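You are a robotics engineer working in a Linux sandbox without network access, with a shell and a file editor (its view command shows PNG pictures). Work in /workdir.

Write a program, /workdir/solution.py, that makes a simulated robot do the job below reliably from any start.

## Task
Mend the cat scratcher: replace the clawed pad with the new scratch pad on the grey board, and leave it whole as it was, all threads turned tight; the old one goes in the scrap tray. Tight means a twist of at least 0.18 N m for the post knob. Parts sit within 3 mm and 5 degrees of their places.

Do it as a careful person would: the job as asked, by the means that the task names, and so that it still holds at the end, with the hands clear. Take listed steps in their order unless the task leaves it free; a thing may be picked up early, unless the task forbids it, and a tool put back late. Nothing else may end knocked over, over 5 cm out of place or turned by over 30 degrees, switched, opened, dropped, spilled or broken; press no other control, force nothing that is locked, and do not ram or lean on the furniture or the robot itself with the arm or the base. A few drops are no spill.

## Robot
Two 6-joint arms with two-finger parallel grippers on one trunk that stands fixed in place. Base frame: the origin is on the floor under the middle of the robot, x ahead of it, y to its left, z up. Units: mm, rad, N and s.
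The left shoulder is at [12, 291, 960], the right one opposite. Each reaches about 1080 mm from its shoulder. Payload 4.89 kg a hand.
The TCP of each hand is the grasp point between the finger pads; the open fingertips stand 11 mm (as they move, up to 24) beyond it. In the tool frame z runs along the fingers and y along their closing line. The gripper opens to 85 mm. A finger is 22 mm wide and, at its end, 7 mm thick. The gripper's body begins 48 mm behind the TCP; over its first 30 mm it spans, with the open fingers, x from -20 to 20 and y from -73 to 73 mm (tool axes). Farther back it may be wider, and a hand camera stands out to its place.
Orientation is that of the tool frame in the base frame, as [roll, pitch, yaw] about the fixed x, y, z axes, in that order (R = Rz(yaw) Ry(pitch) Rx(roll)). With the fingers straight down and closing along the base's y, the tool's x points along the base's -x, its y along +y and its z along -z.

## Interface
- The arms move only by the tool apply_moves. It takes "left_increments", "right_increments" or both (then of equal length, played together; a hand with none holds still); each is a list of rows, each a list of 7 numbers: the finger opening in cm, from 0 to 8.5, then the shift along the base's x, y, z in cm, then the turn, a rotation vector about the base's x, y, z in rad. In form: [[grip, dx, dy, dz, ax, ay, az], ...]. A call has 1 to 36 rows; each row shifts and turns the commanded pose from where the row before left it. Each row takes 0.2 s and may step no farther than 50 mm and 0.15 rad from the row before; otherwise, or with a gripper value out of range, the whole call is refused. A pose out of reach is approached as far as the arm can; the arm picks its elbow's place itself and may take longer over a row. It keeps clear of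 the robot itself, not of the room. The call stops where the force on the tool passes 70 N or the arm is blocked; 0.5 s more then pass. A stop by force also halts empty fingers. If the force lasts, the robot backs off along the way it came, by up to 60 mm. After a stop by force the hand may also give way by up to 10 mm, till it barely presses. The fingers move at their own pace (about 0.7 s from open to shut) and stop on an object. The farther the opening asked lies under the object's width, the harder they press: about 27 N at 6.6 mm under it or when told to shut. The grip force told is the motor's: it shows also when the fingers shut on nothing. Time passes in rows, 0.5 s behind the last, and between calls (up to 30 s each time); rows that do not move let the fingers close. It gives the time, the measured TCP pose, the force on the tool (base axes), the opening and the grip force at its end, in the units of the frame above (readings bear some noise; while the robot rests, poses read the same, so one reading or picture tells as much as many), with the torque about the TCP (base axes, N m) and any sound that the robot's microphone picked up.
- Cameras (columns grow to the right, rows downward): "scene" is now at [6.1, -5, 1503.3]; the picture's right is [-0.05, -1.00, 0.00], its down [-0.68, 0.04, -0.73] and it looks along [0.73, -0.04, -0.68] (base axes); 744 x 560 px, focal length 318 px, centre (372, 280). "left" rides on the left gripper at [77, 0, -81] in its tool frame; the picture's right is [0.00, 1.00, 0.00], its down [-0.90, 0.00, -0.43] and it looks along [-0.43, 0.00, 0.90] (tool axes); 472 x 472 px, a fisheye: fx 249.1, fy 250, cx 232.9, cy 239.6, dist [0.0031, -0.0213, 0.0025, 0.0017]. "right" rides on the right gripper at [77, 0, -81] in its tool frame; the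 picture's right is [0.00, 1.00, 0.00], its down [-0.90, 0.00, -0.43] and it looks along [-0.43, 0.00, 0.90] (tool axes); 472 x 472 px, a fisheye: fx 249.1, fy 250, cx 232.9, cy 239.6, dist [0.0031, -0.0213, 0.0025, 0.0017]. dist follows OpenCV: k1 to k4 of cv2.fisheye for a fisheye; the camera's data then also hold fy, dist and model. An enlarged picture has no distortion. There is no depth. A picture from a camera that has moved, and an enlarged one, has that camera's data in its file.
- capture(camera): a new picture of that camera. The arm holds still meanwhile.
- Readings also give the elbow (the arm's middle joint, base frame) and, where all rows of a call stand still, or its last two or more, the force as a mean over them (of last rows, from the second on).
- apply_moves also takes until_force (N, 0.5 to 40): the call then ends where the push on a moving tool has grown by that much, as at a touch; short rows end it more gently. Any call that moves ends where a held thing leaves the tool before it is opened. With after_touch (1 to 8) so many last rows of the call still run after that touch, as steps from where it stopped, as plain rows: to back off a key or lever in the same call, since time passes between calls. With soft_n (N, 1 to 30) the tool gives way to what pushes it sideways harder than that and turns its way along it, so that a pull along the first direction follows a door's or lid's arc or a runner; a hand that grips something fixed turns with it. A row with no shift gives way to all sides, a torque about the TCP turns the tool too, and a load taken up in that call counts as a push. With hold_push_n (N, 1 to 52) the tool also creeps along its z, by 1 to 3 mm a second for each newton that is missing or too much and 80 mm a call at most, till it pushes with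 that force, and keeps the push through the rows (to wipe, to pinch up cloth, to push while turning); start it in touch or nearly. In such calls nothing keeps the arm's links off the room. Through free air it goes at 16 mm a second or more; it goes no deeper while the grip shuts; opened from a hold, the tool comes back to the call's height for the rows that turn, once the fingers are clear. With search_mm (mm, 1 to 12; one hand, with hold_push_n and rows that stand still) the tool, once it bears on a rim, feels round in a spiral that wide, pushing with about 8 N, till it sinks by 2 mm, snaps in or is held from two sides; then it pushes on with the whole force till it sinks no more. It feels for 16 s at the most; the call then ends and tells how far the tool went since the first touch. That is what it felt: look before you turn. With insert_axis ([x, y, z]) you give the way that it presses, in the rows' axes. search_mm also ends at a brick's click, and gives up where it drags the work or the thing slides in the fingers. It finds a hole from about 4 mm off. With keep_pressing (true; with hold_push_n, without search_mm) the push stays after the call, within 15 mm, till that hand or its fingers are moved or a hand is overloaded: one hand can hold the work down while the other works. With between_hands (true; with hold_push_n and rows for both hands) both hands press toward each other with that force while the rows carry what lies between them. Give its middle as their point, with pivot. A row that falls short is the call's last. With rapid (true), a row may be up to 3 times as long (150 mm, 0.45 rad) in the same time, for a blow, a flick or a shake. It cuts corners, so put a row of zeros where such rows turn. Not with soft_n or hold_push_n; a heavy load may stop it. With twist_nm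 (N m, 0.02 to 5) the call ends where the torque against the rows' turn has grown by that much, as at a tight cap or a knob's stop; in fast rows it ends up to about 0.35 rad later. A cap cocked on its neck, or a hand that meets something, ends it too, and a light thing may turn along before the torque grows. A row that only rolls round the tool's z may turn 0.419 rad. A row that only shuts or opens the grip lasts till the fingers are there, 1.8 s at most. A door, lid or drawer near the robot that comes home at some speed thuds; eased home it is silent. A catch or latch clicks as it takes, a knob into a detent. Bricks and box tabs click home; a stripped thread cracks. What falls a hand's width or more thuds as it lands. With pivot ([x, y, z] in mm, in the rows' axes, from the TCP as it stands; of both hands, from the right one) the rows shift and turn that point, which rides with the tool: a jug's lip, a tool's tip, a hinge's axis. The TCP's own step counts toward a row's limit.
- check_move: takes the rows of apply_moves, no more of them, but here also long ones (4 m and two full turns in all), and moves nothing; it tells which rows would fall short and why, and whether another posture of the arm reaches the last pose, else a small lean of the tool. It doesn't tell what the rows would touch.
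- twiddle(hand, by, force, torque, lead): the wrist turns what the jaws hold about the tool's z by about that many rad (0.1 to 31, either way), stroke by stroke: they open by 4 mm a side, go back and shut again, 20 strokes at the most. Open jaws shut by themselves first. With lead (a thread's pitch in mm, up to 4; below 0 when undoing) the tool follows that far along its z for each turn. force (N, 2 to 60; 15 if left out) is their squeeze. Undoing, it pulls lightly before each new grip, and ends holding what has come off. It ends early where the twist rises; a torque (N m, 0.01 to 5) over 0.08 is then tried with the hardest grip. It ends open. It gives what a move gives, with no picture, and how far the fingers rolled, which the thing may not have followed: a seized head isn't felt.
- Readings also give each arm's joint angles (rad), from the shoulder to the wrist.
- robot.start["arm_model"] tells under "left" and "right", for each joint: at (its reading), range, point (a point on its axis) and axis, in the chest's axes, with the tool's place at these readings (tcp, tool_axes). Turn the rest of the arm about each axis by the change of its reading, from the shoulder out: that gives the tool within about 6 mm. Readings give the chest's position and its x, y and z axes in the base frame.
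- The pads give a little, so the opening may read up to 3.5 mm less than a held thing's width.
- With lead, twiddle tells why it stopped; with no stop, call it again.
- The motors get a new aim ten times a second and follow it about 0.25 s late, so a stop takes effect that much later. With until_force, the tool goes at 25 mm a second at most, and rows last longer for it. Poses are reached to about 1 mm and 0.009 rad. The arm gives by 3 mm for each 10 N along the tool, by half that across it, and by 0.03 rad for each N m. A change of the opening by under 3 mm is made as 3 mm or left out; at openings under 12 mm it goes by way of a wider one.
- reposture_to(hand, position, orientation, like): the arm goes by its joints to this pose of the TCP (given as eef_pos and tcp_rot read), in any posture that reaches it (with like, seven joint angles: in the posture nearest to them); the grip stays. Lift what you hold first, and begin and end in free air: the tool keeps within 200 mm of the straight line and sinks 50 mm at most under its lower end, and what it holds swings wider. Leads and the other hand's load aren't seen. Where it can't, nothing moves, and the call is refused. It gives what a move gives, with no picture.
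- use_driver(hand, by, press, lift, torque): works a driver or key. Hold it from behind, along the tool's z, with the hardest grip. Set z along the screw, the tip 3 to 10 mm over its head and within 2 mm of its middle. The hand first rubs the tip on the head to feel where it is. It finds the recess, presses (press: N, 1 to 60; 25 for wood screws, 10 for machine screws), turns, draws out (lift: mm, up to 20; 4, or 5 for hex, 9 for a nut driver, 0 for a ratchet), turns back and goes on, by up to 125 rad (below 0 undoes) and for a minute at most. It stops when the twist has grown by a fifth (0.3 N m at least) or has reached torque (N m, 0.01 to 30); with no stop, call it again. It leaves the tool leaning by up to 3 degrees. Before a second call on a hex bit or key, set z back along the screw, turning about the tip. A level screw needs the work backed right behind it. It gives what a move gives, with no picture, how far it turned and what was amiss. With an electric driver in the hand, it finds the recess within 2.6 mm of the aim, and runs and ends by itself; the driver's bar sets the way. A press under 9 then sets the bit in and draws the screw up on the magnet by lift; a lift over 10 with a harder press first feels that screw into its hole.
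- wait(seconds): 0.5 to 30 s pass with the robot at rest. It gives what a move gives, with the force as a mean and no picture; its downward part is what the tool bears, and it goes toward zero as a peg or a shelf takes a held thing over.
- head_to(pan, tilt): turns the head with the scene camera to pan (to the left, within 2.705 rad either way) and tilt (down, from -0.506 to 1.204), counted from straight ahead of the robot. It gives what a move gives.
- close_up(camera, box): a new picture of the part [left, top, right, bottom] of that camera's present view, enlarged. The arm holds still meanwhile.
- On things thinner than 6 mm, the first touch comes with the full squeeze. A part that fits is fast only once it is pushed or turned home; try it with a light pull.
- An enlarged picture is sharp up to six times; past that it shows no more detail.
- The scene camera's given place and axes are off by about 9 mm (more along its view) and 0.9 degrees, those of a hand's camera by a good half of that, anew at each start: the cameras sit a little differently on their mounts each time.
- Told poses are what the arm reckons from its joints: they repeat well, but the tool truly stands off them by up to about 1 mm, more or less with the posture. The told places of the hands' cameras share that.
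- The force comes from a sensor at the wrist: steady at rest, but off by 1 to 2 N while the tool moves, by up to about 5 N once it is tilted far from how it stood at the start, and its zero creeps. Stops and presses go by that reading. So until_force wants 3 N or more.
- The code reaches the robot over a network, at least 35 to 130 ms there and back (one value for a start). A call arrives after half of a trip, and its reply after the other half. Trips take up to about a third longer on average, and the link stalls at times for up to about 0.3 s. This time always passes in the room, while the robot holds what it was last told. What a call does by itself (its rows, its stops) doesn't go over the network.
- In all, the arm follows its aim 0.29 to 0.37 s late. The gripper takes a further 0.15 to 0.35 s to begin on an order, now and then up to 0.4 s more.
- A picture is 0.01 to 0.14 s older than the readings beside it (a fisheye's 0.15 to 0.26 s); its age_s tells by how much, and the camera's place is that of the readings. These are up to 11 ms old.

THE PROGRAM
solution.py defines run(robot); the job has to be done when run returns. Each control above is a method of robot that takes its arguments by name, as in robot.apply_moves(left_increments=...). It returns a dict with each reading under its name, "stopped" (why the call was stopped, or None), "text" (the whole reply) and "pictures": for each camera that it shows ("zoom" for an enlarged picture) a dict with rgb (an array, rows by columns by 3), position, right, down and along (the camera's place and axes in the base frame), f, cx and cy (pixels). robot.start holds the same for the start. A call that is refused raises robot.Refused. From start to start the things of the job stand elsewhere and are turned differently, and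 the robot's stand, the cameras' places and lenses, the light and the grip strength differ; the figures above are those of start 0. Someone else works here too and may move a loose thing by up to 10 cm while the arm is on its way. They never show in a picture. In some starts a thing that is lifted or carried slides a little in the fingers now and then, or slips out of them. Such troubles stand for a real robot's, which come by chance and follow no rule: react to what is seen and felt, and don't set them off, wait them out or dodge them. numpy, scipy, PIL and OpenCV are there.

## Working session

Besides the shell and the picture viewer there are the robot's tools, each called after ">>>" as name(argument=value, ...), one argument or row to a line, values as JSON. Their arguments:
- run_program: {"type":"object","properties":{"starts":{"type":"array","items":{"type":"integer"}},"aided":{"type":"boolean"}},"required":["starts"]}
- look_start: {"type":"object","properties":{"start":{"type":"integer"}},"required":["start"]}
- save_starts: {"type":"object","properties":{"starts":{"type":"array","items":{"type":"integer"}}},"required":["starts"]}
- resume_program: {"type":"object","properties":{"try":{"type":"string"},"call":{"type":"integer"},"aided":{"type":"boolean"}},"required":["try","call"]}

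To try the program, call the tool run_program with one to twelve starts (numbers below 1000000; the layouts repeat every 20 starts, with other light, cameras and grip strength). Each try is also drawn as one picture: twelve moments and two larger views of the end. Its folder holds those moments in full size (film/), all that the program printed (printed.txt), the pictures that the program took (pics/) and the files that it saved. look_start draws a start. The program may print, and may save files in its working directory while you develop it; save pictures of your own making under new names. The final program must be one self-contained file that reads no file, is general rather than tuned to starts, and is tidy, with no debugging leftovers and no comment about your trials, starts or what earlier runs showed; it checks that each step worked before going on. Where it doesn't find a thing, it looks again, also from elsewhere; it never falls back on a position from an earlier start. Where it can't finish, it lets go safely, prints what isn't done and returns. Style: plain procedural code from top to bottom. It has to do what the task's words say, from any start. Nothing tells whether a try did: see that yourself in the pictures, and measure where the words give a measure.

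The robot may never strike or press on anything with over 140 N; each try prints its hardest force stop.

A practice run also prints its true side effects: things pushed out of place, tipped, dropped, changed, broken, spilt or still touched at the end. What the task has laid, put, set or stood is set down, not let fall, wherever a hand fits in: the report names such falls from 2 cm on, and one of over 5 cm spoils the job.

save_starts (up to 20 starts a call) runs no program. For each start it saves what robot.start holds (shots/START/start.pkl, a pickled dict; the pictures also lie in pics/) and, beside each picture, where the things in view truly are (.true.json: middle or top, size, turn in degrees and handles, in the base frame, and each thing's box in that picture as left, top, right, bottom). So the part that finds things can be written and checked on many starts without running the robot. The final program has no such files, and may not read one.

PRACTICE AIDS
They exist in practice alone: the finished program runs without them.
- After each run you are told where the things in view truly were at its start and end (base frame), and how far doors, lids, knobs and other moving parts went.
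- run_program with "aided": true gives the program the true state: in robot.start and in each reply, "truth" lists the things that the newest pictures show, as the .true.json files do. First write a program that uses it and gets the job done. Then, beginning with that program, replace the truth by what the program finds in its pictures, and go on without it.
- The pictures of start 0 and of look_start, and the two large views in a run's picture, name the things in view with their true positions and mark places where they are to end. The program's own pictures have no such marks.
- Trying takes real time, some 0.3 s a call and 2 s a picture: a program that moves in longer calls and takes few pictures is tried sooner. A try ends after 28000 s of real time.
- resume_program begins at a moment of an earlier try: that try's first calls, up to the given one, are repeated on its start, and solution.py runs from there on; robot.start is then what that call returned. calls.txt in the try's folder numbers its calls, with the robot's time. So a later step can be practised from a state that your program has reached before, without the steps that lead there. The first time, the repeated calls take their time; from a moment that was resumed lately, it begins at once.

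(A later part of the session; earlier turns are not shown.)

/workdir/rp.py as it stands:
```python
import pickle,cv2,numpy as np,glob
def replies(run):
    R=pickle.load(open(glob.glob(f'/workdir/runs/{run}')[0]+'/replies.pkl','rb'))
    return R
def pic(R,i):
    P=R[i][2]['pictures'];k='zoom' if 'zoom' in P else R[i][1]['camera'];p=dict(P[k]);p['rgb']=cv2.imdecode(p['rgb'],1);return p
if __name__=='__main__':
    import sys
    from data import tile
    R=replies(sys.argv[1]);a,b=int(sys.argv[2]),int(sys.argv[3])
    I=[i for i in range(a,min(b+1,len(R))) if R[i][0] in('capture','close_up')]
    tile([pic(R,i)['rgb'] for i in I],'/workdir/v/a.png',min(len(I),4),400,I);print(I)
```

```bash
cd /workdir; cut -c1-250 runs/013_start0/log.txt
```

```text
[  1    0.0] survey
[ 38   70.2]   =set_fingers 0 w 0.0 gf 19.4 F [-0.1, 0.4, 0.0] at [728.9, -63.3, 1012.8] lastfit 0.82 [730.3, -56.0, 933.1] [0.0, 0.0, 0.0]
[ 39   70.2]   mv r {'until_force': 4} STOP stopped in row 18 (right hand): the force on the tool change [729.0, -63.0, 988.9] F [-0.6, 0.3, 1.3] Mz 0.0 w 0.0
[ 40   75.7]   =seek True scrap tray [744.8, 233.6, 743.1] [167.5, 0.0, 0.0] merit 0.96 | err [0.8, 1.6, 21.1] yaw -0.5 tilt 0 (scrap tray)
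[ 40   75.7]   =seek True new pad [842.8, -357.4, 741.3] [107.3, 1.2, -0.9] merit 0.92 | err [4.8, 0.6, -4.7] yaw -0.7 tilt 0 (scratch pad)
[ 40   75.7] =survey post [728.8, -63.1, 934.2] | err [0.8, -0.1] base yaw -88.0 main right err [('left', [0.3, -0.4, 1.2], [0.3, -0.2, -0.9]), ('right', [-6.2, -1.1, -2.2], [-0.6, -0.0, 0.2])] tray [744.8, 233.6, 743.1] [167.5, 0.0, 0.0] new [842.8,
[ 40   75.7] unscrew_knob
[ 42   78.6]   mv r {'until_force': 6}  [729.1, -63.0, 960.7] F [-0.1, -0.5, 0.8] Mz 0.0 w 58.0
[ 47   87.1]   =straddle_knob rise 1.09 support 1.00 [729.5, -62.4, 935.3] [0.0, 0.0, 0.0] | err [1.5, 0.6, 1.6] yaw  tilt 0 (post knob) | err [1.5, 0.6] base yaw -88.0
[ 48   88.6]   =set_fingers 23.9638324201106 w 37.6 gf 27.4 F [0.7, -1.8, 1.1] at [729.8, -62.4, 961.4] lastfit 1.00 [729.5, -62.4, 935.3] [0.0, 0.0, 0.0]
[ 53   96.8]   =set_fingers 57.9638324201106 w 58.3 gf 0.1 F [-0.4, -0.3, 0.7] at [729.9, -62.3, 962.5] lastfit 1.00 [729.5, -62.4, 935.3] [0.0, 0.0, 0.0]
[ 58  104.6]   =straddle_knob rise 2.34 support 1.00 [732.3, -61.5, 936.5] [0.0, 0.0, 0.0] | err [1.3, 0.5, 1.9] yaw  tilt 0 (post knob) | err [1.3, 0.5] base yaw -85.0
[ 59  105.9]   =set_fingers 23.9638324201106 w 37.6 gf 26.9 F [-0.6, 0.5, 0.7] at [732.6, -61.4, 962.8] lastfit 1.00 [732.3, -61.5, 936.5] [0.0, 0.0, 0.0]
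[ 61  111.3]   =set_fingers 57.9638324201106 w 58.3 gf 0.1 F [0.1, 0.1, 0.3] at [733.6, -62.0, 964.7] lastfit 1.00 [732.3, -61.5, 936.5] [0.0, 0.0, 0.0]
[ 65  117.8]   =straddle_knob rise 3.29 support 1.00 [735.9, -60.6, 937.5] [0.0, 0.0, 0.0] | err [0.9, 0.4, 0.8] yaw  tilt 0 (post knob) | err [0.9, 0.4] base yaw -82.0
[ 66  119.3]   =set_fingers 23.9638324201106 w 38.0 gf 27.5 F [0.6, -0.9, 0.8] at [735.8, -60.9, 962.8] lastfit 1.00 [735.9, -60.6, 937.5] [0.0, 0.0, 0.0]
[ 68  124.0]   =set_fingers 57.9638324201106 w 58.0 gf 0.1 F [-0.6, -0.1, 0.3] at [736.2, -60.4, 964.1] lastfit 1.00 [735.9, -60.6, 937.5] [0.0, 0.0, 0.0]
[ 71  129.3]   =straddle_knob rise 4.46 support 1.00 [737.9, -60.6, 938.7] [0.0, 0.0, 0.0] | err [0.9, 0.4, 1.0] yaw  tilt 0 (post knob) | err [0.9, 0.4] base yaw -80.0
[ 72  130.8]   =set_fingers 23.9638324201106 w 37.6 gf 26.8 F [-0.2, -1.6, 0.5] at [737.9, -60.8, 964.0] lastfit 1.00 [737.9, -60.6, 938.7] [0.0, 0.0, 0.0]
[ 74  135.5]   =set_fingers 57.9638324201106 w 58.3 gf 0.0 F [-0.6, 0.2, 0.3] at [737.7, -60.5, 965.6] lastfit 1.00 [737.9, -60.6, 938.7] [0.0, 0.0, 0.0]
[ 79  143.4]   =straddle_knob rise 5.35 support 1.00 [738.2, -60.7, 939.5] [0.0, 0.0, 0.0] | err [1.2, 0.3, 0.9] yaw  tilt 0 (post knob) | err [1.2, 0.3] base yaw -80.0
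[ 80  144.8]   =set_fingers 23.9638324201106 w 37.6 gf 26.9 F [-0.3, -1.1, 0.4] at [738.4, -60.8, 965.8] lastfit 1.00 [738.2, -60.7, 939.5] [0.0, 0.0, 0.0]
[ 82  149.8]   =set_fingers 57.9638324201106 w 58.9 gf 0.0 F [-0.4, -0.5, -0.1] at [738.4, -60.8, 967.1] lastfit 1.00 [738.2, -60.7, 939.5] [0.0, 0.0, 0.0]
[ 85  154.8]   =straddle_knob rise 6.67 support 1.00 [741.7, -59.8, 940.9] [0.0, 0.0, 0.0] | err [1.7, 0.2, 1.2] yaw  tilt 0 (post knob) | err [1.7, 0.2] base yaw -76.0
[ 86  156.3]   =set_fingers 23.9638324201106 w 38.0 gf 27.1 F [0.0, 0.4, 0.5] at [741.3, -59.8, 967.3] lastfit 1.00 [741.7, -59.8, 940.9] [0.0, 0.0, 0.0]
[ 88  161.1]   =set_fingers 57.9638324201106 w 58.0 gf 0.0 F [0.1, -0.2, 0.2] at [741.1, -59.6, 968.3] lastfit 1.00 [741.7, -59.8, 940.9] [0.0, 0.0, 0.0]
[ 93  168.7]   =straddle_knob rise 7.92 support 1.00 [742.2, -60.1, 942.1] [0.0, 0.0, 0.0] | err [1.2, 0.9, 1.5] yaw  tilt 0 (post knob) | err [1.2, 0.9] base yaw -76.0
[ 94  170.2]   =set_fingers 23.9638324201106 w 37.3 gf 27.2 F [0.2, -1.0, 0.5] at [742.2, -59.9, 967.4] lastfit 1.00 [742.2, -60.1, 942.1] [0.0, 0.0, 0.0]
[ 96  173.7]   mv r {'until_force': 3}  [742.4, -59.7, 979.0] F [-0.4, 0.4, -0.2] Mz 0.0 w 37.6
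[ 97  178.0]   park right
[100  184.6]     =pose_in_hand [0.0, -0.3, -24.3] [0.0, 0.0, -2.6] support 0.89 | err [0.1, -0.5, 2.0] yaw  tilt 0 (post knob)
[102  186.0]     mv r {'until_force': 4} STOP stopped in row 14 (right hand): the force on the tool change [705.3, 102.2, 767.4] F [-0.2, 0.2, 0.4] Mz 0.01 w 37.6
[104  191.7]     =set_fingers 55.9638324201106 w 56.3 gf 0.1 F [-0.2, 0.2, 0.6] at [705.4, 102.2, 767.9] lastfit 0.89 [0.0, -0.3, -24.3] [0.0, 0.0, -2.6]
[106  193.7]     =seek True post knob [705.6, 101.6, 739.7] [0.0, -0.2, 0.4] merit 0.89 | err [0.6, -0.4, 0.0] yaw  tilt 0 (post knob)
[106  193.7] deliver collar park
[106  193.7]   take right collar
[110  199.1]     =sight_stud True [741.7, -61.2, 934.2] support 0.99 | err [-0.3, -0.2] base yaw -76.0
[111  199.1]     =fit_on_post collar [742.9, -60.9, 919.4] [0.0, 0.0, 0.0] support 0.90 | err [-0.1, 0.1, -0.6] yaw  tilt 0 (post collar)
[115  203.3]     mv r {'until_force': 6}  [742.8, -60.3, 943.5] F [-0.3, 0.3, 1.0] Mz 0.01 w 72.4
[118  209.1]     =set_fingers 37.95050752225661 w 51.7 gf 26.6 F [-0.3, 0.0, 1.0] at [743.0, -61.6, 943.7] lastfit 0.96 [742.8, -60.7, 919.2] [0.0, 0.0, 0.0]
[119  209.1]     mv r {'until_force': 5}  [742.7, -60.7, 998.2] F [-0.4, 0.6, 0.0] Mz 0.01 w 51.7
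[120  213.8]   park right
[123  218.0]     =pose_in_hand [-0.2, 0.1, -24.0] [0.0, 0.0, -0.4] support 1.00 | err [-0.1, -0.1, -0.0] yaw  tilt 0 (post collar)
[125  219.4]     mv r {'until_force': 4} STOP stopped in row 15 (right hand): the force on the tool change [665.0, -215.3, 763.8] F [0.1, 0.2, 1.4] Mz 0.01 w 51.7
[127  225.2]     =set_fingers 69.9505075222566 w 69.7 gf 0.0 F [0.0, 0.0, 0.9] at [665.0, -215.2, 763.8] lastfit 1.00 [-0.2, 0.1, -24.0] [0.0, 0.0, -0.4]
[129  227.2]     =seek True collar [664.3, -215.3, 739.3] [0.0, 0.1, 0.0] merit 0.98 | err [0.3, -0.3, -0.7] yaw  tilt 0 (post collar)
[129  227.2] uncover_pad 890.2
[133  232.7]   =sight_stud True [741.8, -61.3, 934.2] support 0.89 | err [-0.2, -0.3] base yaw -76.0
[134  232.7]   =fit_on_post pad [742.2, -61.6, 890.2] [34.3, 0.0, 0.0] support 0.80 | err [0.2, -0.6, 0.2] yaw 0.3 tilt 0 (scratch pad)
[136  235.2]   =sight_stud True [741.8, -61.3, 934.2] support 0.88 | err [-0.2, -0.3] base yaw -76.0
[137  235.2]   =fit_on_post pad [742.2, -61.7, 890.2] [34.2, 0.0, 0.0] support 0.85 | err [0.2, -0.7, 0.2] yaw 0.2 tilt 0 (scratch pad)
[137  235.2]   =is_clawed False
[137  235.2]   =fit_on_post pad [741.2, -60.7, 860.2] [123.9, 0.0, 0.0] support 0.50 | err [-0.8, 0.3, 0.2] yaw -0.1 tilt 0 (clawed pad)
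[137  235.2] deliver good pad park
[137  235.2]   take right good pad
[139  237.4]     =sight_stud True [741.9, -61.4, 934.2] support 0.87 | err [-0.1, -0.4] base yaw -76.0
[140  237.4]     =fit_on_post good pad [742.1, -61.7, 890.2] [34.3, 0.0, 0.0] support 0.84 | err [0.1, -0.7, 0.2] yaw 0.3 tilt 0 (scratch pad)
[144  242.1]     mv r {'until_force': 6}  [770.4, -41.1, 916.6] F [0.0, 0.6, 0.8] Mz 0.0 w 74.3
[147  248.8]     =set_fingers 39.94860396542032 w 53.3 gf 26.6 F [-0.1, 0.1, 0.7] at [771.5, -42.2, 915.9] lastfit 0.90 [742.8, -60.9, 889.6] [34.3, 0.0, 0.0]
[148  248.8]     mv r {'until_force': 5}  [771.1, -42.0, 997.6] F [-0.3, 0.2, -0.3] Mz 0.0 w 53.3
[149  255.0]   park right
[152  259.2]     =pose_in_hand [-34.4, 0.2, -27.3] [-0.6, 0.0, -0.8] support 0.83 | err [0.8, 0.3, -1.2] yaw 0.1 tilt 0 (scratch pad)
[154  260.6]     mv r {'until_force': 4} STOP stopped in row 15 (right hand): the force on the tool change [842.8, -201.5, 766.5] F [-0.3, 0.1, 1.2] Mz 0.0 w 53.3
[156  266.7]     =set_fingers 71.94860396542032 w 72.0 gf 0.0 F [-0.2, 0.2, 0.1] at [842.8, -201.5, 766.4] lastfit 0.83 [-34.4, 0.2, -27.3] [-0.6, 0.0, -0.8]
[158  268.7]     =seek True good pad [809.3, -210.4, 739.0] [15.3, 1.3, -0.8] merit 0.93 | err [0.3, 0.6, -1.0] yaw 0.3 tilt 0 (scratch pad)
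[158  268.7] uncover_pad 860.2
[162  274.2]   =sight_stud True [742.1, -61.1, 934.2] support 0.91 | err [0.1, -0.1] base yaw -76.0
[163  274.2]   =fit_on_post pad [742.5, -62.4, 860.2] [124.2, 0.0, 0.0] support 0.29 | err [0.5, -1.4, 0.2] yaw 0.2 tilt 0 (clawed pad)
[165  276.3]   =sight_stud True [741.8, -61.1, 934.2] support 0.90 | err [-0.2, -0.1] base yaw -76.0
[166  276.3]   =fit_on_post pad [742.0, -61.5, 860.2] [124.3, 0.0, 0.0] support 0.75 | err [-0.0, -0.5, 0.2] yaw 0.3 tilt 0 (clawed pad)
[169  281.3]   =sight_stud True [742.1, -60.7, 934.2] support 0.96 | err [0.1, 0.3] base yaw -76.0
[170  281.3]   =fit_on_post pad [742.0, -61.1, 860.2] [124.7, 0.0, 0.0] support 0.77 | err [-0.0, -0.1, 0.2] yaw 0.7 tilt 0 (clawed pad)
[170  281.3]   =is_clawed True
[170  281.3]   =fit_on_post pad [742.3, -60.7, 830.2] [224.2, 0.0, 0.0] support 0.64 | err [0.3, 0.3, 0.2] yaw 0.2 tilt 0 (scratch pad)
[170  281.3] deliver clawed pad scrap <lambda>
[170  281.3]   take left clawed pad
[174  292.4]     =sight_stud True [742.3, -60.5, 934.2] support 0.88 | err [0.3, 0.5] base yaw -76.0
[175  292.4]     =fit_on_post clawed pad [742.9, -60.2, 860.2] [123.6, 0.0, 0.0] support 0.79 | err [0.9, 0.8, 0.2] yaw -0.4 tilt 0 (clawed pad)
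[179  297.0]     mv l {'until_force': 6}  [723.6, -30.5, 885.7] F [0.4, 0.0, 0.3] Mz 0.0 w 74.3
[182  305.2]     =set_fingers 39.94860396542032 w 52.7 gf 26.8 F [0.0, -0.3, 0.1] at [723.2, -31.4, 886.0] lastfit 0.84 [743.0, -59.7, 855.5] [124.5, 0.0, 0.0]
[183  305.2]     mv l {'until_force': 5}  [723.1, -31.1, 999.9] F [0.5, -0.5, -0.7] Mz -0.01 w 52.7
[184  312.9]   scrap left
[187  318.7]     =seek True scrap tray [743.2, 231.4, 742.9] [167.7, 0.0, 0.0] merit 1.00 | err [-0.8, -0.6, 20.9] yaw -0.3 tilt 0 (scrap tray)
[191  323.4]     =pose_in_hand [-33.1, 0.0, -30.2] [-0.4, 0.0, -0.3] support 0.97 | err [0.9, -0.6, -4.3] yaw 0.1 tilt 0 (clawed pad)
[193  324.9]     mv l {'until_force': 4} STOP stopped in row 21 (left hand): the force on the tool changed [776.1, 224.2, 770.6] F [-0.2, -0.2, 0.8] Mz 0.0 w 52.7
[195  332.1]     =set_fingers 71.94860396542032 w 71.6 gf 0.1 F [-0.3, -0.3, -0.1] at [776.1, 224.2, 770.6] lastfit 0.97 [-33.1, 0.0, -30.2] [-0.4, 0.0, -0.3]
[197  334.2]     =seek True clawed pad [742.2, 231.1, 742.7] [167.5, 0.0, 0.0] merit 0.99 | err [-0.8, 0.1, -1.3] yaw -0.5 tilt 0 (clawed pad)
[198  334.2]     =seek True scrap tray [744.2, 231.5, 742.5] [168.0, 0.0, 0.0] merit 0.95 | err [0.2, 0.5, 20.5] yaw 0.0 tilt 0 (scrap tray)
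[198  334.2] deliver new pad put_on_post <lambda>
[198  334.2]   take right new pad
[203  346.2]     =seek True new pad [838.4, -358.1, 744.8] [107.5, -0.8, -0.5] merit 0.97 | err [0.4, -0.1, -1.2] yaw -0.5 tilt 0 (scratch pad)
[207  350.4]     mv r {'until_force': 6}  [848.6, -391.9, 771.8] F [-0.3, 0.0, 0.6] Mz 0.01 w 74.0
[210  355.7]     =set_fingers 39.94860396542032 w 52.7 gf 26.3 F [-0.8, -0.6, 0.7] at [848.4, -390.8, 771.1] lastfit 0.98 [838.3, -358.3, 745.5] [107.4, -0.8, -0.5]
[211  357.6]   put_on_post right
[215  363.6]     =sight_stud True [741.7, -61.1, 934.2] support 0.86 | err [-0.3, -0.1] base yaw -76.0
[216  363.6]     =pose_in_hand [-33.7, -0.3, -26.4] [-0.1, 0.0, -0.6] support 0.80 | err [0.3, -0.1, -1.9] yaw -0.4 tilt 0 (scratch pad)
[218  365.5]     =pose_in_hand [-33.9, -0.3, -26.4] [0.1, 0.0, -0.5] support 0.82 | err [-0.1, -0.4, -1.6] yaw 0.1 tilt 0 (scratch pad)
[220  366.9]     mv r {'until_force': 7} STOP stopped in row 35 (right hand): the force on the tool change [761.6, -89.5, 885.0] F [-0.3, 0.2, 0.2] Mz 0.0 w 52.7
[222  377.3]     =set_fingers 71.94860396542032 w 72.0 gf 0.1 F [-0.2, 0.1, 0.5] at [761.7, -89.6, 883.8] lastfit 0.82 [-33.9, -0.3, -26.4] [0.1, 0.0, -0.5]
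[225  380.8]     =sight_stud True [741.8, -60.8, 934.2] support 0.97 | err [-0.2, 0.2] base yaw -76.0
[226  380.8]     =fit_on_post new pad [741.9, -61.8, 860.2] [124.9, 0.0, 0.0] support 0.80 | err [-0.1, 0.2, 0.2] yaw -0.1 tilt 0 (scratch pad)
[226  380.8]     =fit_on_post pad [742.1, -60.7, 830.2] [224.0, 0.0, 0.0] support 0.58 | err [0.1, 0.3, 0.2] yaw 0.0 tilt 0 (scratch pad)
[226  380.8] deliver good pad put_on_post <lambda>
[226  380.8]   take right good pad
[229  386.3]     =seek True good pad [809.1, -210.5, 738.9] [15.3, 1.3, -0.9] merit 0.92 | err [0.1, 0.5, -1.1] yaw 0.3 tilt 0 (scratch pad)
[231  387.9]     mv r {'until_force': 6}  [843.0, -201.6, 765.2] F [-0.9, -0.3, 0.2] Mz 0.01 w 74.0
[234  393.4]     =set_fingers 39.94860396542032 w 52.7 gf 27.1 F [-0.1, 0.1, 0.2] at [842.0, -202.5, 765.6] lastfit 0.96 [809.3, -210.8, 739.2] [15.3, 1.3, -0.9]
[235  395.3]   put_on_post right
[239  401.1]     =sight_stud True [741.1, -60.6, 934.2] support 0.96 | err [-0.9, 0.4] base yaw -76.0
[240  401.1]     =pose_in_hand [-34.0, 0.1, -27.3] [-0.6, 0.0, -0.7] support 0.80 | err [-0.1, 0.2, -1.9] yaw -0.4 tilt 1 (scratch pad)
[242  403.0]     =pose_in_hand [-34.0, -0.2, -27.1] [-0.5, 0.0, -0.6] support 0.75 | err [0.9, -0.5, -1.8] yaw -0.3 tilt 1 (scratch pad)
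[244  404.4]     mv r {'until_force': 7} STOP stopped in row 25 (right hand): the force on the tool change [770.2, -40.9, 915.7] F [-0.1, -0.7, 2.3] Mz 0.02 w 52.7
[246  412.6]     =set_fingers 71.94860396542032 w 72.0 gf 0.1 F [-0.8, -0.1, 0.7] at [769.3, -41.2, 915.7] lastfit 0.75 [-34.0, -0.2, -27.1] [-0.5, 0.0, -0.6]
[249  416.0]     =sight_stud True [741.7, -61.6, 934.2] support 0.85 | err [-0.3, -0.6] base yaw -76.0
[250  416.0]     =fit_on_post good pad [741.0, -61.2, 890.2] [34.0, 0.0, 0.0] support 0.86 | err [0.0, -1.2, 0.2] yaw -0.0 tilt 0 (scratch pad)
[250  416.0]     =fit_on_post pad [742.0, -62.2, 860.2] [125.0, 0.0, 0.0] support 0.66 | err [0.0, -0.2, 0.2] yaw 0.0 tilt 0 (scratch pad)
[250  416.0] deliver collar put_on_post <lambda>
[250  416.0]   take right collar
[253  421.0]     =seek True collar [664.7, -215.3, 739.2] [0.0, -0.0, -0.1] merit 0.98 | err [0.7, -0.3, -0.8] yaw  tilt 0 (post collar)
[256  423.8]     mv r {'until_force': 6}  [664.1, -215.2, 762.7] F [-0.6, 0.9, 0.3] Mz -0.01 w 72.0
[259  429.4]     =set_fingers 37.95050752225661 w 51.7 gf 26.7 F [-0.4, 0.1, 0.8] at [664.8, -215.3, 763.5] lastfit 0.95 [664.7, -215.4, 739.6] [0.0, -0.0, -0.1]
[260  431.2]   put_on_post right
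[264  436.5]     =sight_stud True [741.8, -61.4, 934.2] support 0.96 | err [-0.2, -0.4] base yaw -76.0
[265  436.5]     =pose_in_hand [-0.2, 0.1, -24.0] [0.0, 0.0, 0.0] support 0.99 | err [0.0, -0.4, -0.7] yaw  tilt 1 (post collar)
[267  438.3]     =pose_in_hand [-0.0, -0.3, -24.1] [0.0, 0.0, -0.1] support 0.96 | err [0.5, -0.0, -0.4] yaw  tilt 0 (post collar)
[271  442.2]     mv r {'until_force': 7} STOP stopped in row 14 (right hand): the force on the tool change [741.8, -61.5, 943.5] F [-0.8, -0.2, 1.5] Mz 0.01 w 51.7
[273  448.2]     =set_fingers 69.9505075222566 w 69.7 gf 0.0 F [-1.0, 0.2, 0.4] at [741.8, -61.6, 943.6] lastfit 0.96 [-0.0, -0.3, -24.1] [0.0, 0.0, -0.1]
[276  451.1]     =sight_stud True [741.7, -61.4, 934.2] support 0.96 | err [-0.3, -0.4] base yaw -76.0
[277  451.1]     =fit_on_post collar [741.7, -62.1, 919.1] [0.0, 0.0, 0.0] support 0.85 | err [0.7, -0.1, -0.9] yaw  tilt 0 (post collar)
[277  451.1] deliver post knob put_on_post <lambda>
[277  451.1]   take right post knob
[280  455.5]     =seek True post knob [705.9, 101.9, 739.6] [0.0, -0.1, 0.4] merit 0.92 | err [0.9, -0.1, -0.0] yaw  tilt 0 (post knob)
[283  458.2]     mv r {'until_force': 6}  [705.5, 101.8, 765.1] F [-0.6, -0.3, 0.5] Mz 0.0 w 58.3
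[286  463.6]     =set_fingers 23.9638324201106 w 37.6 gf 26.8 F [-0.3, -0.6, 0.4] at [706.5, 101.8, 766.4] lastfit 0.85 [705.2, 101.4, 740.2] [0.0, -0.1, 0.4]
[287  465.4]   put_on_post right
[291  471.1]     =sight_stud True [742.0, -61.3, 934.2] support 1.00 | err [-0.0, -0.3] base yaw -76.0
[292  471.1]     =pose_in_hand [-1.3, -0.2, -24.2] [0.0, 0.0, -2.0] support 0.87 | err [-0.4, -0.5, 1.9] yaw  tilt 0 (post knob)
[294  472.9]     =pose_in_hand [-1.3, -0.4, -24.0] [0.0, 0.0, -4.7] support 0.86 | err [-0.9, -0.5, 2.0] yaw  tilt 2 (post knob)
[297  475.6]     mv r {'until_force': 7} STOP stopped in row 10 (right hand): the force on the tool change [744.5, -60.3, 967.6] F [-2.8, -1.4, -0.8] Mz 0.0 w 37.6
[299  480.7]     =set_fingers 55.9638324201106 w 56.3 gf 0.0 F [0.0, 0.0, 0.3] at [745.6, -59.4, 968.5] lastfit 0.86 [-1.3, -0.4, -24.0] [0.0, 0.0, -4.7]
[302  483.5]     =fit_on_post post knob [741.4, -61.7, 941.9] [0.0, 0.0, 0.0] support 0.86 | err [-0.6, -0.7, 0.2] yaw  tilt 0 (post knob)
[302  483.5] screw_knob_down
[304  484.9]   mv r {'until_force': 6}  [741.3, -62.3, 967.7] F [-1.0, -0.3, 0.4] Mz 0.0 w 58.3
[307  490.6]   =straddle_knob rise 8.58 support 0.94 [743.1, -60.9, 942.8] [0.0, 0.0, 0.0] | err [1.1, 0.1, 1.1] yaw  tilt 0 (post knob) | err [1.1, 0.1] base yaw -76.0
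[308  492.1]   =set_fingers 23.9638324201106 w 37.6 gf 26.5 F [0.0, -2.5, 0.6] at [743.2, -61.3, 968.8] lastfit 0.94 [743.1, -60.9, 942.8] [0.0, 0.0, 0.0]
[310  492.9]   mv r {'twist_nm': 0.15}  [742.6, -60.6, 967.3] F [-2.2, 0.6, 6.0] Mz 0.03 w 37.6
[311  498.5]   =set_fingers 57.9638324201106 w 58.9 gf 0.0 F [-0.5, -0.3, 0.4] at [742.5, -60.6, 967.3] lastfit 0.94 [743.1, -60.9, 942.8] [0.0, 0.0, 0.0]
[316  506.1]   =straddle_knob rise 7.43 support 0.87 [743.0, -60.9, 941.6] [0.0, 0.0, 0.0] | err [1.0, 0.1, 1.0] yaw  tilt 0 (post knob) | err [1.0, 0.1] base yaw -76.0
[317  507.4]   =set_fingers 23.9638324201106 w 37.6 gf 26.3 F [-0.8, -0.9, 0.5] at [742.4, -61.1, 967.3] lastfit 0.87 [743.0, -60.9, 941.6] [0.0, 0.0, 0.0]
[319  508.3]   mv r {'twist_nm': 0.15}  [742.3, -60.7, 966.0] F [-3.7, 1.0, 6.1] Mz 0.02 w 37.3
[320  513.7]   =set_fingers 57.9638324201106 w 58.3 gf 0.0 F [-0.8, 0.1, 0.2] at [742.3, -60.7, 966.0] lastfit 0.87 [743.0, -60.9, 941.6] [0.0, 0.0, 0.0]
[323  518.7]   =straddle_knob rise 6.35 support 0.90 [743.2, -60.8, 940.5] [0.0, 0.0, 0.0] | err [1.2, 0.2, 0.9] yaw  tilt 0 (post knob) | err [1.2, 0.2] base yaw -76.0
[324  520.0]   =set_fingers 23.9638324201106 w 38.0 gf 26.5 F [0.5, -2.7, 0.3] at [743.2, -61.1, 966.9] lastfit 0.90 [743.2, -60.8, 940.5] [0.0, 0.0, 0.0]
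[326  520.9]   mv r {'twist_nm': 0.15}  [743.0, -60.2, 965.4] F [0.4, 0.5, 5.5] Mz 0.02 w 38.0
[327  527.0]   =set_fingers 57.9638324201106 w 58.0 gf 0.1 F [-0.5, -0.2, 0.1] at [743.0, -60.1, 965.4] lastfit 0.90 [743.2, -60.8, 940.5] [0.0, 0.0, 0.0]
[331  533.4]   =straddle_knob rise 5.32 support 0.93 [743.1, -60.7, 939.5] [0.0, 0.0, 0.0] | err [1.1, 0.3, 0.9] yaw  tilt 0 (post knob) | err [1.1, 0.3] base yaw -76.0
[332  534.8]   =set_fingers 23.9638324201106 w 37.6 gf 26.6 F [-0.6, -0.1, 0.2] at [743.2, -61.0, 965.5] lastfit 0.93 [743.1, -60.7, 939.5] [0.0, 0.0, 0.0]
[334  535.7]   mv r {'twist_nm': 0.15}  [742.6, -60.3, 964.2] F [-0.2, 2.0, 6.0] Mz 0.02 w 37.6
[335  541.3]   =set_fingers 57.9638324201106 w 57.6 gf 0.0 F [-0.6, 0.3, 0.3] at [742.6, -60.2, 964.2] lastfit 0.93 [743.1, -60.7, 939.5] [0.0, 0.0, 0.0]
[338  546.4]   =straddle_knob rise 4.07 support 0.88 [742.9, -60.6, 938.3] [0.0, 0.0, 0.0] | err [0.9, 0.4, 1.6] yaw  tilt 0 (post knob) | err [0.9, 0.4] base yaw -76.0
[339  547.6]   =set_fingers 23.9638324201106 w 37.6 gf 26.6 F [0.1, -2.6, 0.3] at [743.0, -60.8, 963.9] lastfit 0.88 [742.9, -60.6, 938.3] [0.0, 0.0, 0.0]
[341  548.5]   mv r {'twist_nm': 0.15}  [742.9, -60.2, 962.7] F [-0.2, -1.7, 5.6] Mz 0.02 w 37.6
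[342  554.1]   =set_fingers 57.9638324201106 w 58.3 gf 0.0 F [-0.2, -0.3, 0.0] at [742.9, -60.2, 962.7] lastfit 0.88 [742.9, -60.6, 938.3] [0.0, 0.0, 0.0]
[347  561.7]   =straddle_knob rise 2.70 support 0.86 [743.0, -60.6, 936.9] [0.0, 0.0, 0.0] | err [1.0, 0.4, 1.2] yaw  tilt 0 (post knob) | err [1.0, 0.4] base yaw -76.0
[348  563.0]   =set_fingers 23.9638324201106 w 38.0 gf 27.1 F [-0.4, -2.4, 0.5] at [742.8, -61.0, 963.1] lastfit 0.86 [743.0, -60.6, 936.9] [0.0, 0.0, 0.0]
[350  563.9]   mv r {'twist_nm': 0.15}  [742.1, -60.4, 962.5] F [-4.8, -1.0, 5.2] Mz 0.02 w 37.6
[351  566.3]   mv r {'twist_nm': 0.12}  [742.6, -60.1, 961.6] F [-4.4, -0.9, 4.3] Mz 0.02 w 37.6
[352  572.1]   =set_fingers 57.9638324201106 w 58.0 gf 0.0 F [-0.3, 0.0, 0.2] at [742.5, -60.1, 961.6] lastfit 0.86 [743.0, -60.6, 936.9] [0.0, 0.0, 0.0]
[355  577.2]   =straddle_knob rise 1.92 support 0.85 [743.3, -60.3, 936.1] [0.0, 0.0, 0.0] | err [1.3, 0.7, 1.5] yaw  tilt 0 (post knob) | err [1.3, 0.7] base yaw -76.0
[356  578.4]   =set_fingers 23.9638324201106 w 37.6 gf 26.7 F [0.1, -1.7, 0.5] at [743.4, -61.0, 962.6] lastfit 0.85 [743.3, -60.3, 936.1] [0.0, 0.0, 0.0]
[358  579.3]   mv r {'twist_nm': 0.12}  [742.3, -60.2, 961.4] F [-3.9, -2.9, 2.9] Mz 0.04 w 37.6
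[359  587.6]   mv r {'twist_nm': 0.12} STOP stopped in row 6 (right hand): the torque grew by the amount [742.2, -59.6, 960.8] F [-0.7, -0.3, 0.7] Mz -0.43 w 37.6
[360  590.8]   =set_fingers 57.9638324201106 w 58.3 gf 0.0 F [-0.4, -0.3, 0.5] at [742.2, -59.6, 960.8] lastfit 0.85 [743.3, -60.3, 936.1] [0.0, 0.0, 0.0]
[360  590.8]   twist_tight right
[362  593.3]     =straddle_knob rise -0.05 support 0.81 [742.6, -60.1, 934.1] [0.0, 0.0, 0.0] | err [0.6, -0.1, 0.5] yaw  tilt 0 (post knob) | err [0.6, -0.1] base yaw -76.0
[363  594.8]     =set_fingers 23.9638324201106 w 37.6 gf 27.0 F [-1.0, 0.2, 0.3] at [742.1, -60.0, 960.4] lastfit 0.81 [742.6, -60.1, 934.1] [0.0, 0.0, 0.0]
[376  608.9]     =set_fingers 57.9638324201106 w 58.3 gf 0.0 F [-0.8, 0.3, 0.2] at [742.2, -60.2, 957.5] lastfit 0.81 [742.6, -60.1, 934.1] [0.0, 0.0, 0.0]
[376  608.9]   =twist_tight (True, [0.09, 0.06, 0.04, 0.06, 0.07, 0.16, 0.22, 0.29, 0.25, 0.32, 0.32], '| err [0.6, -0.1] base yaw -76.0')
[377  610.4] =set_fingers 60 w 61.2 gf 0.2 F [-0.9, 0.4, 0.3] at [742.2, -60.1, 957.6] lastfit 0.81 [742.6, -60.1, 934.1] [0.0, 0.0, 0.0]
```

```bash
cd /workdir; python rp.py 013_start5 1 13
```

```text
[4, 5, 8, 9, 11]
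```

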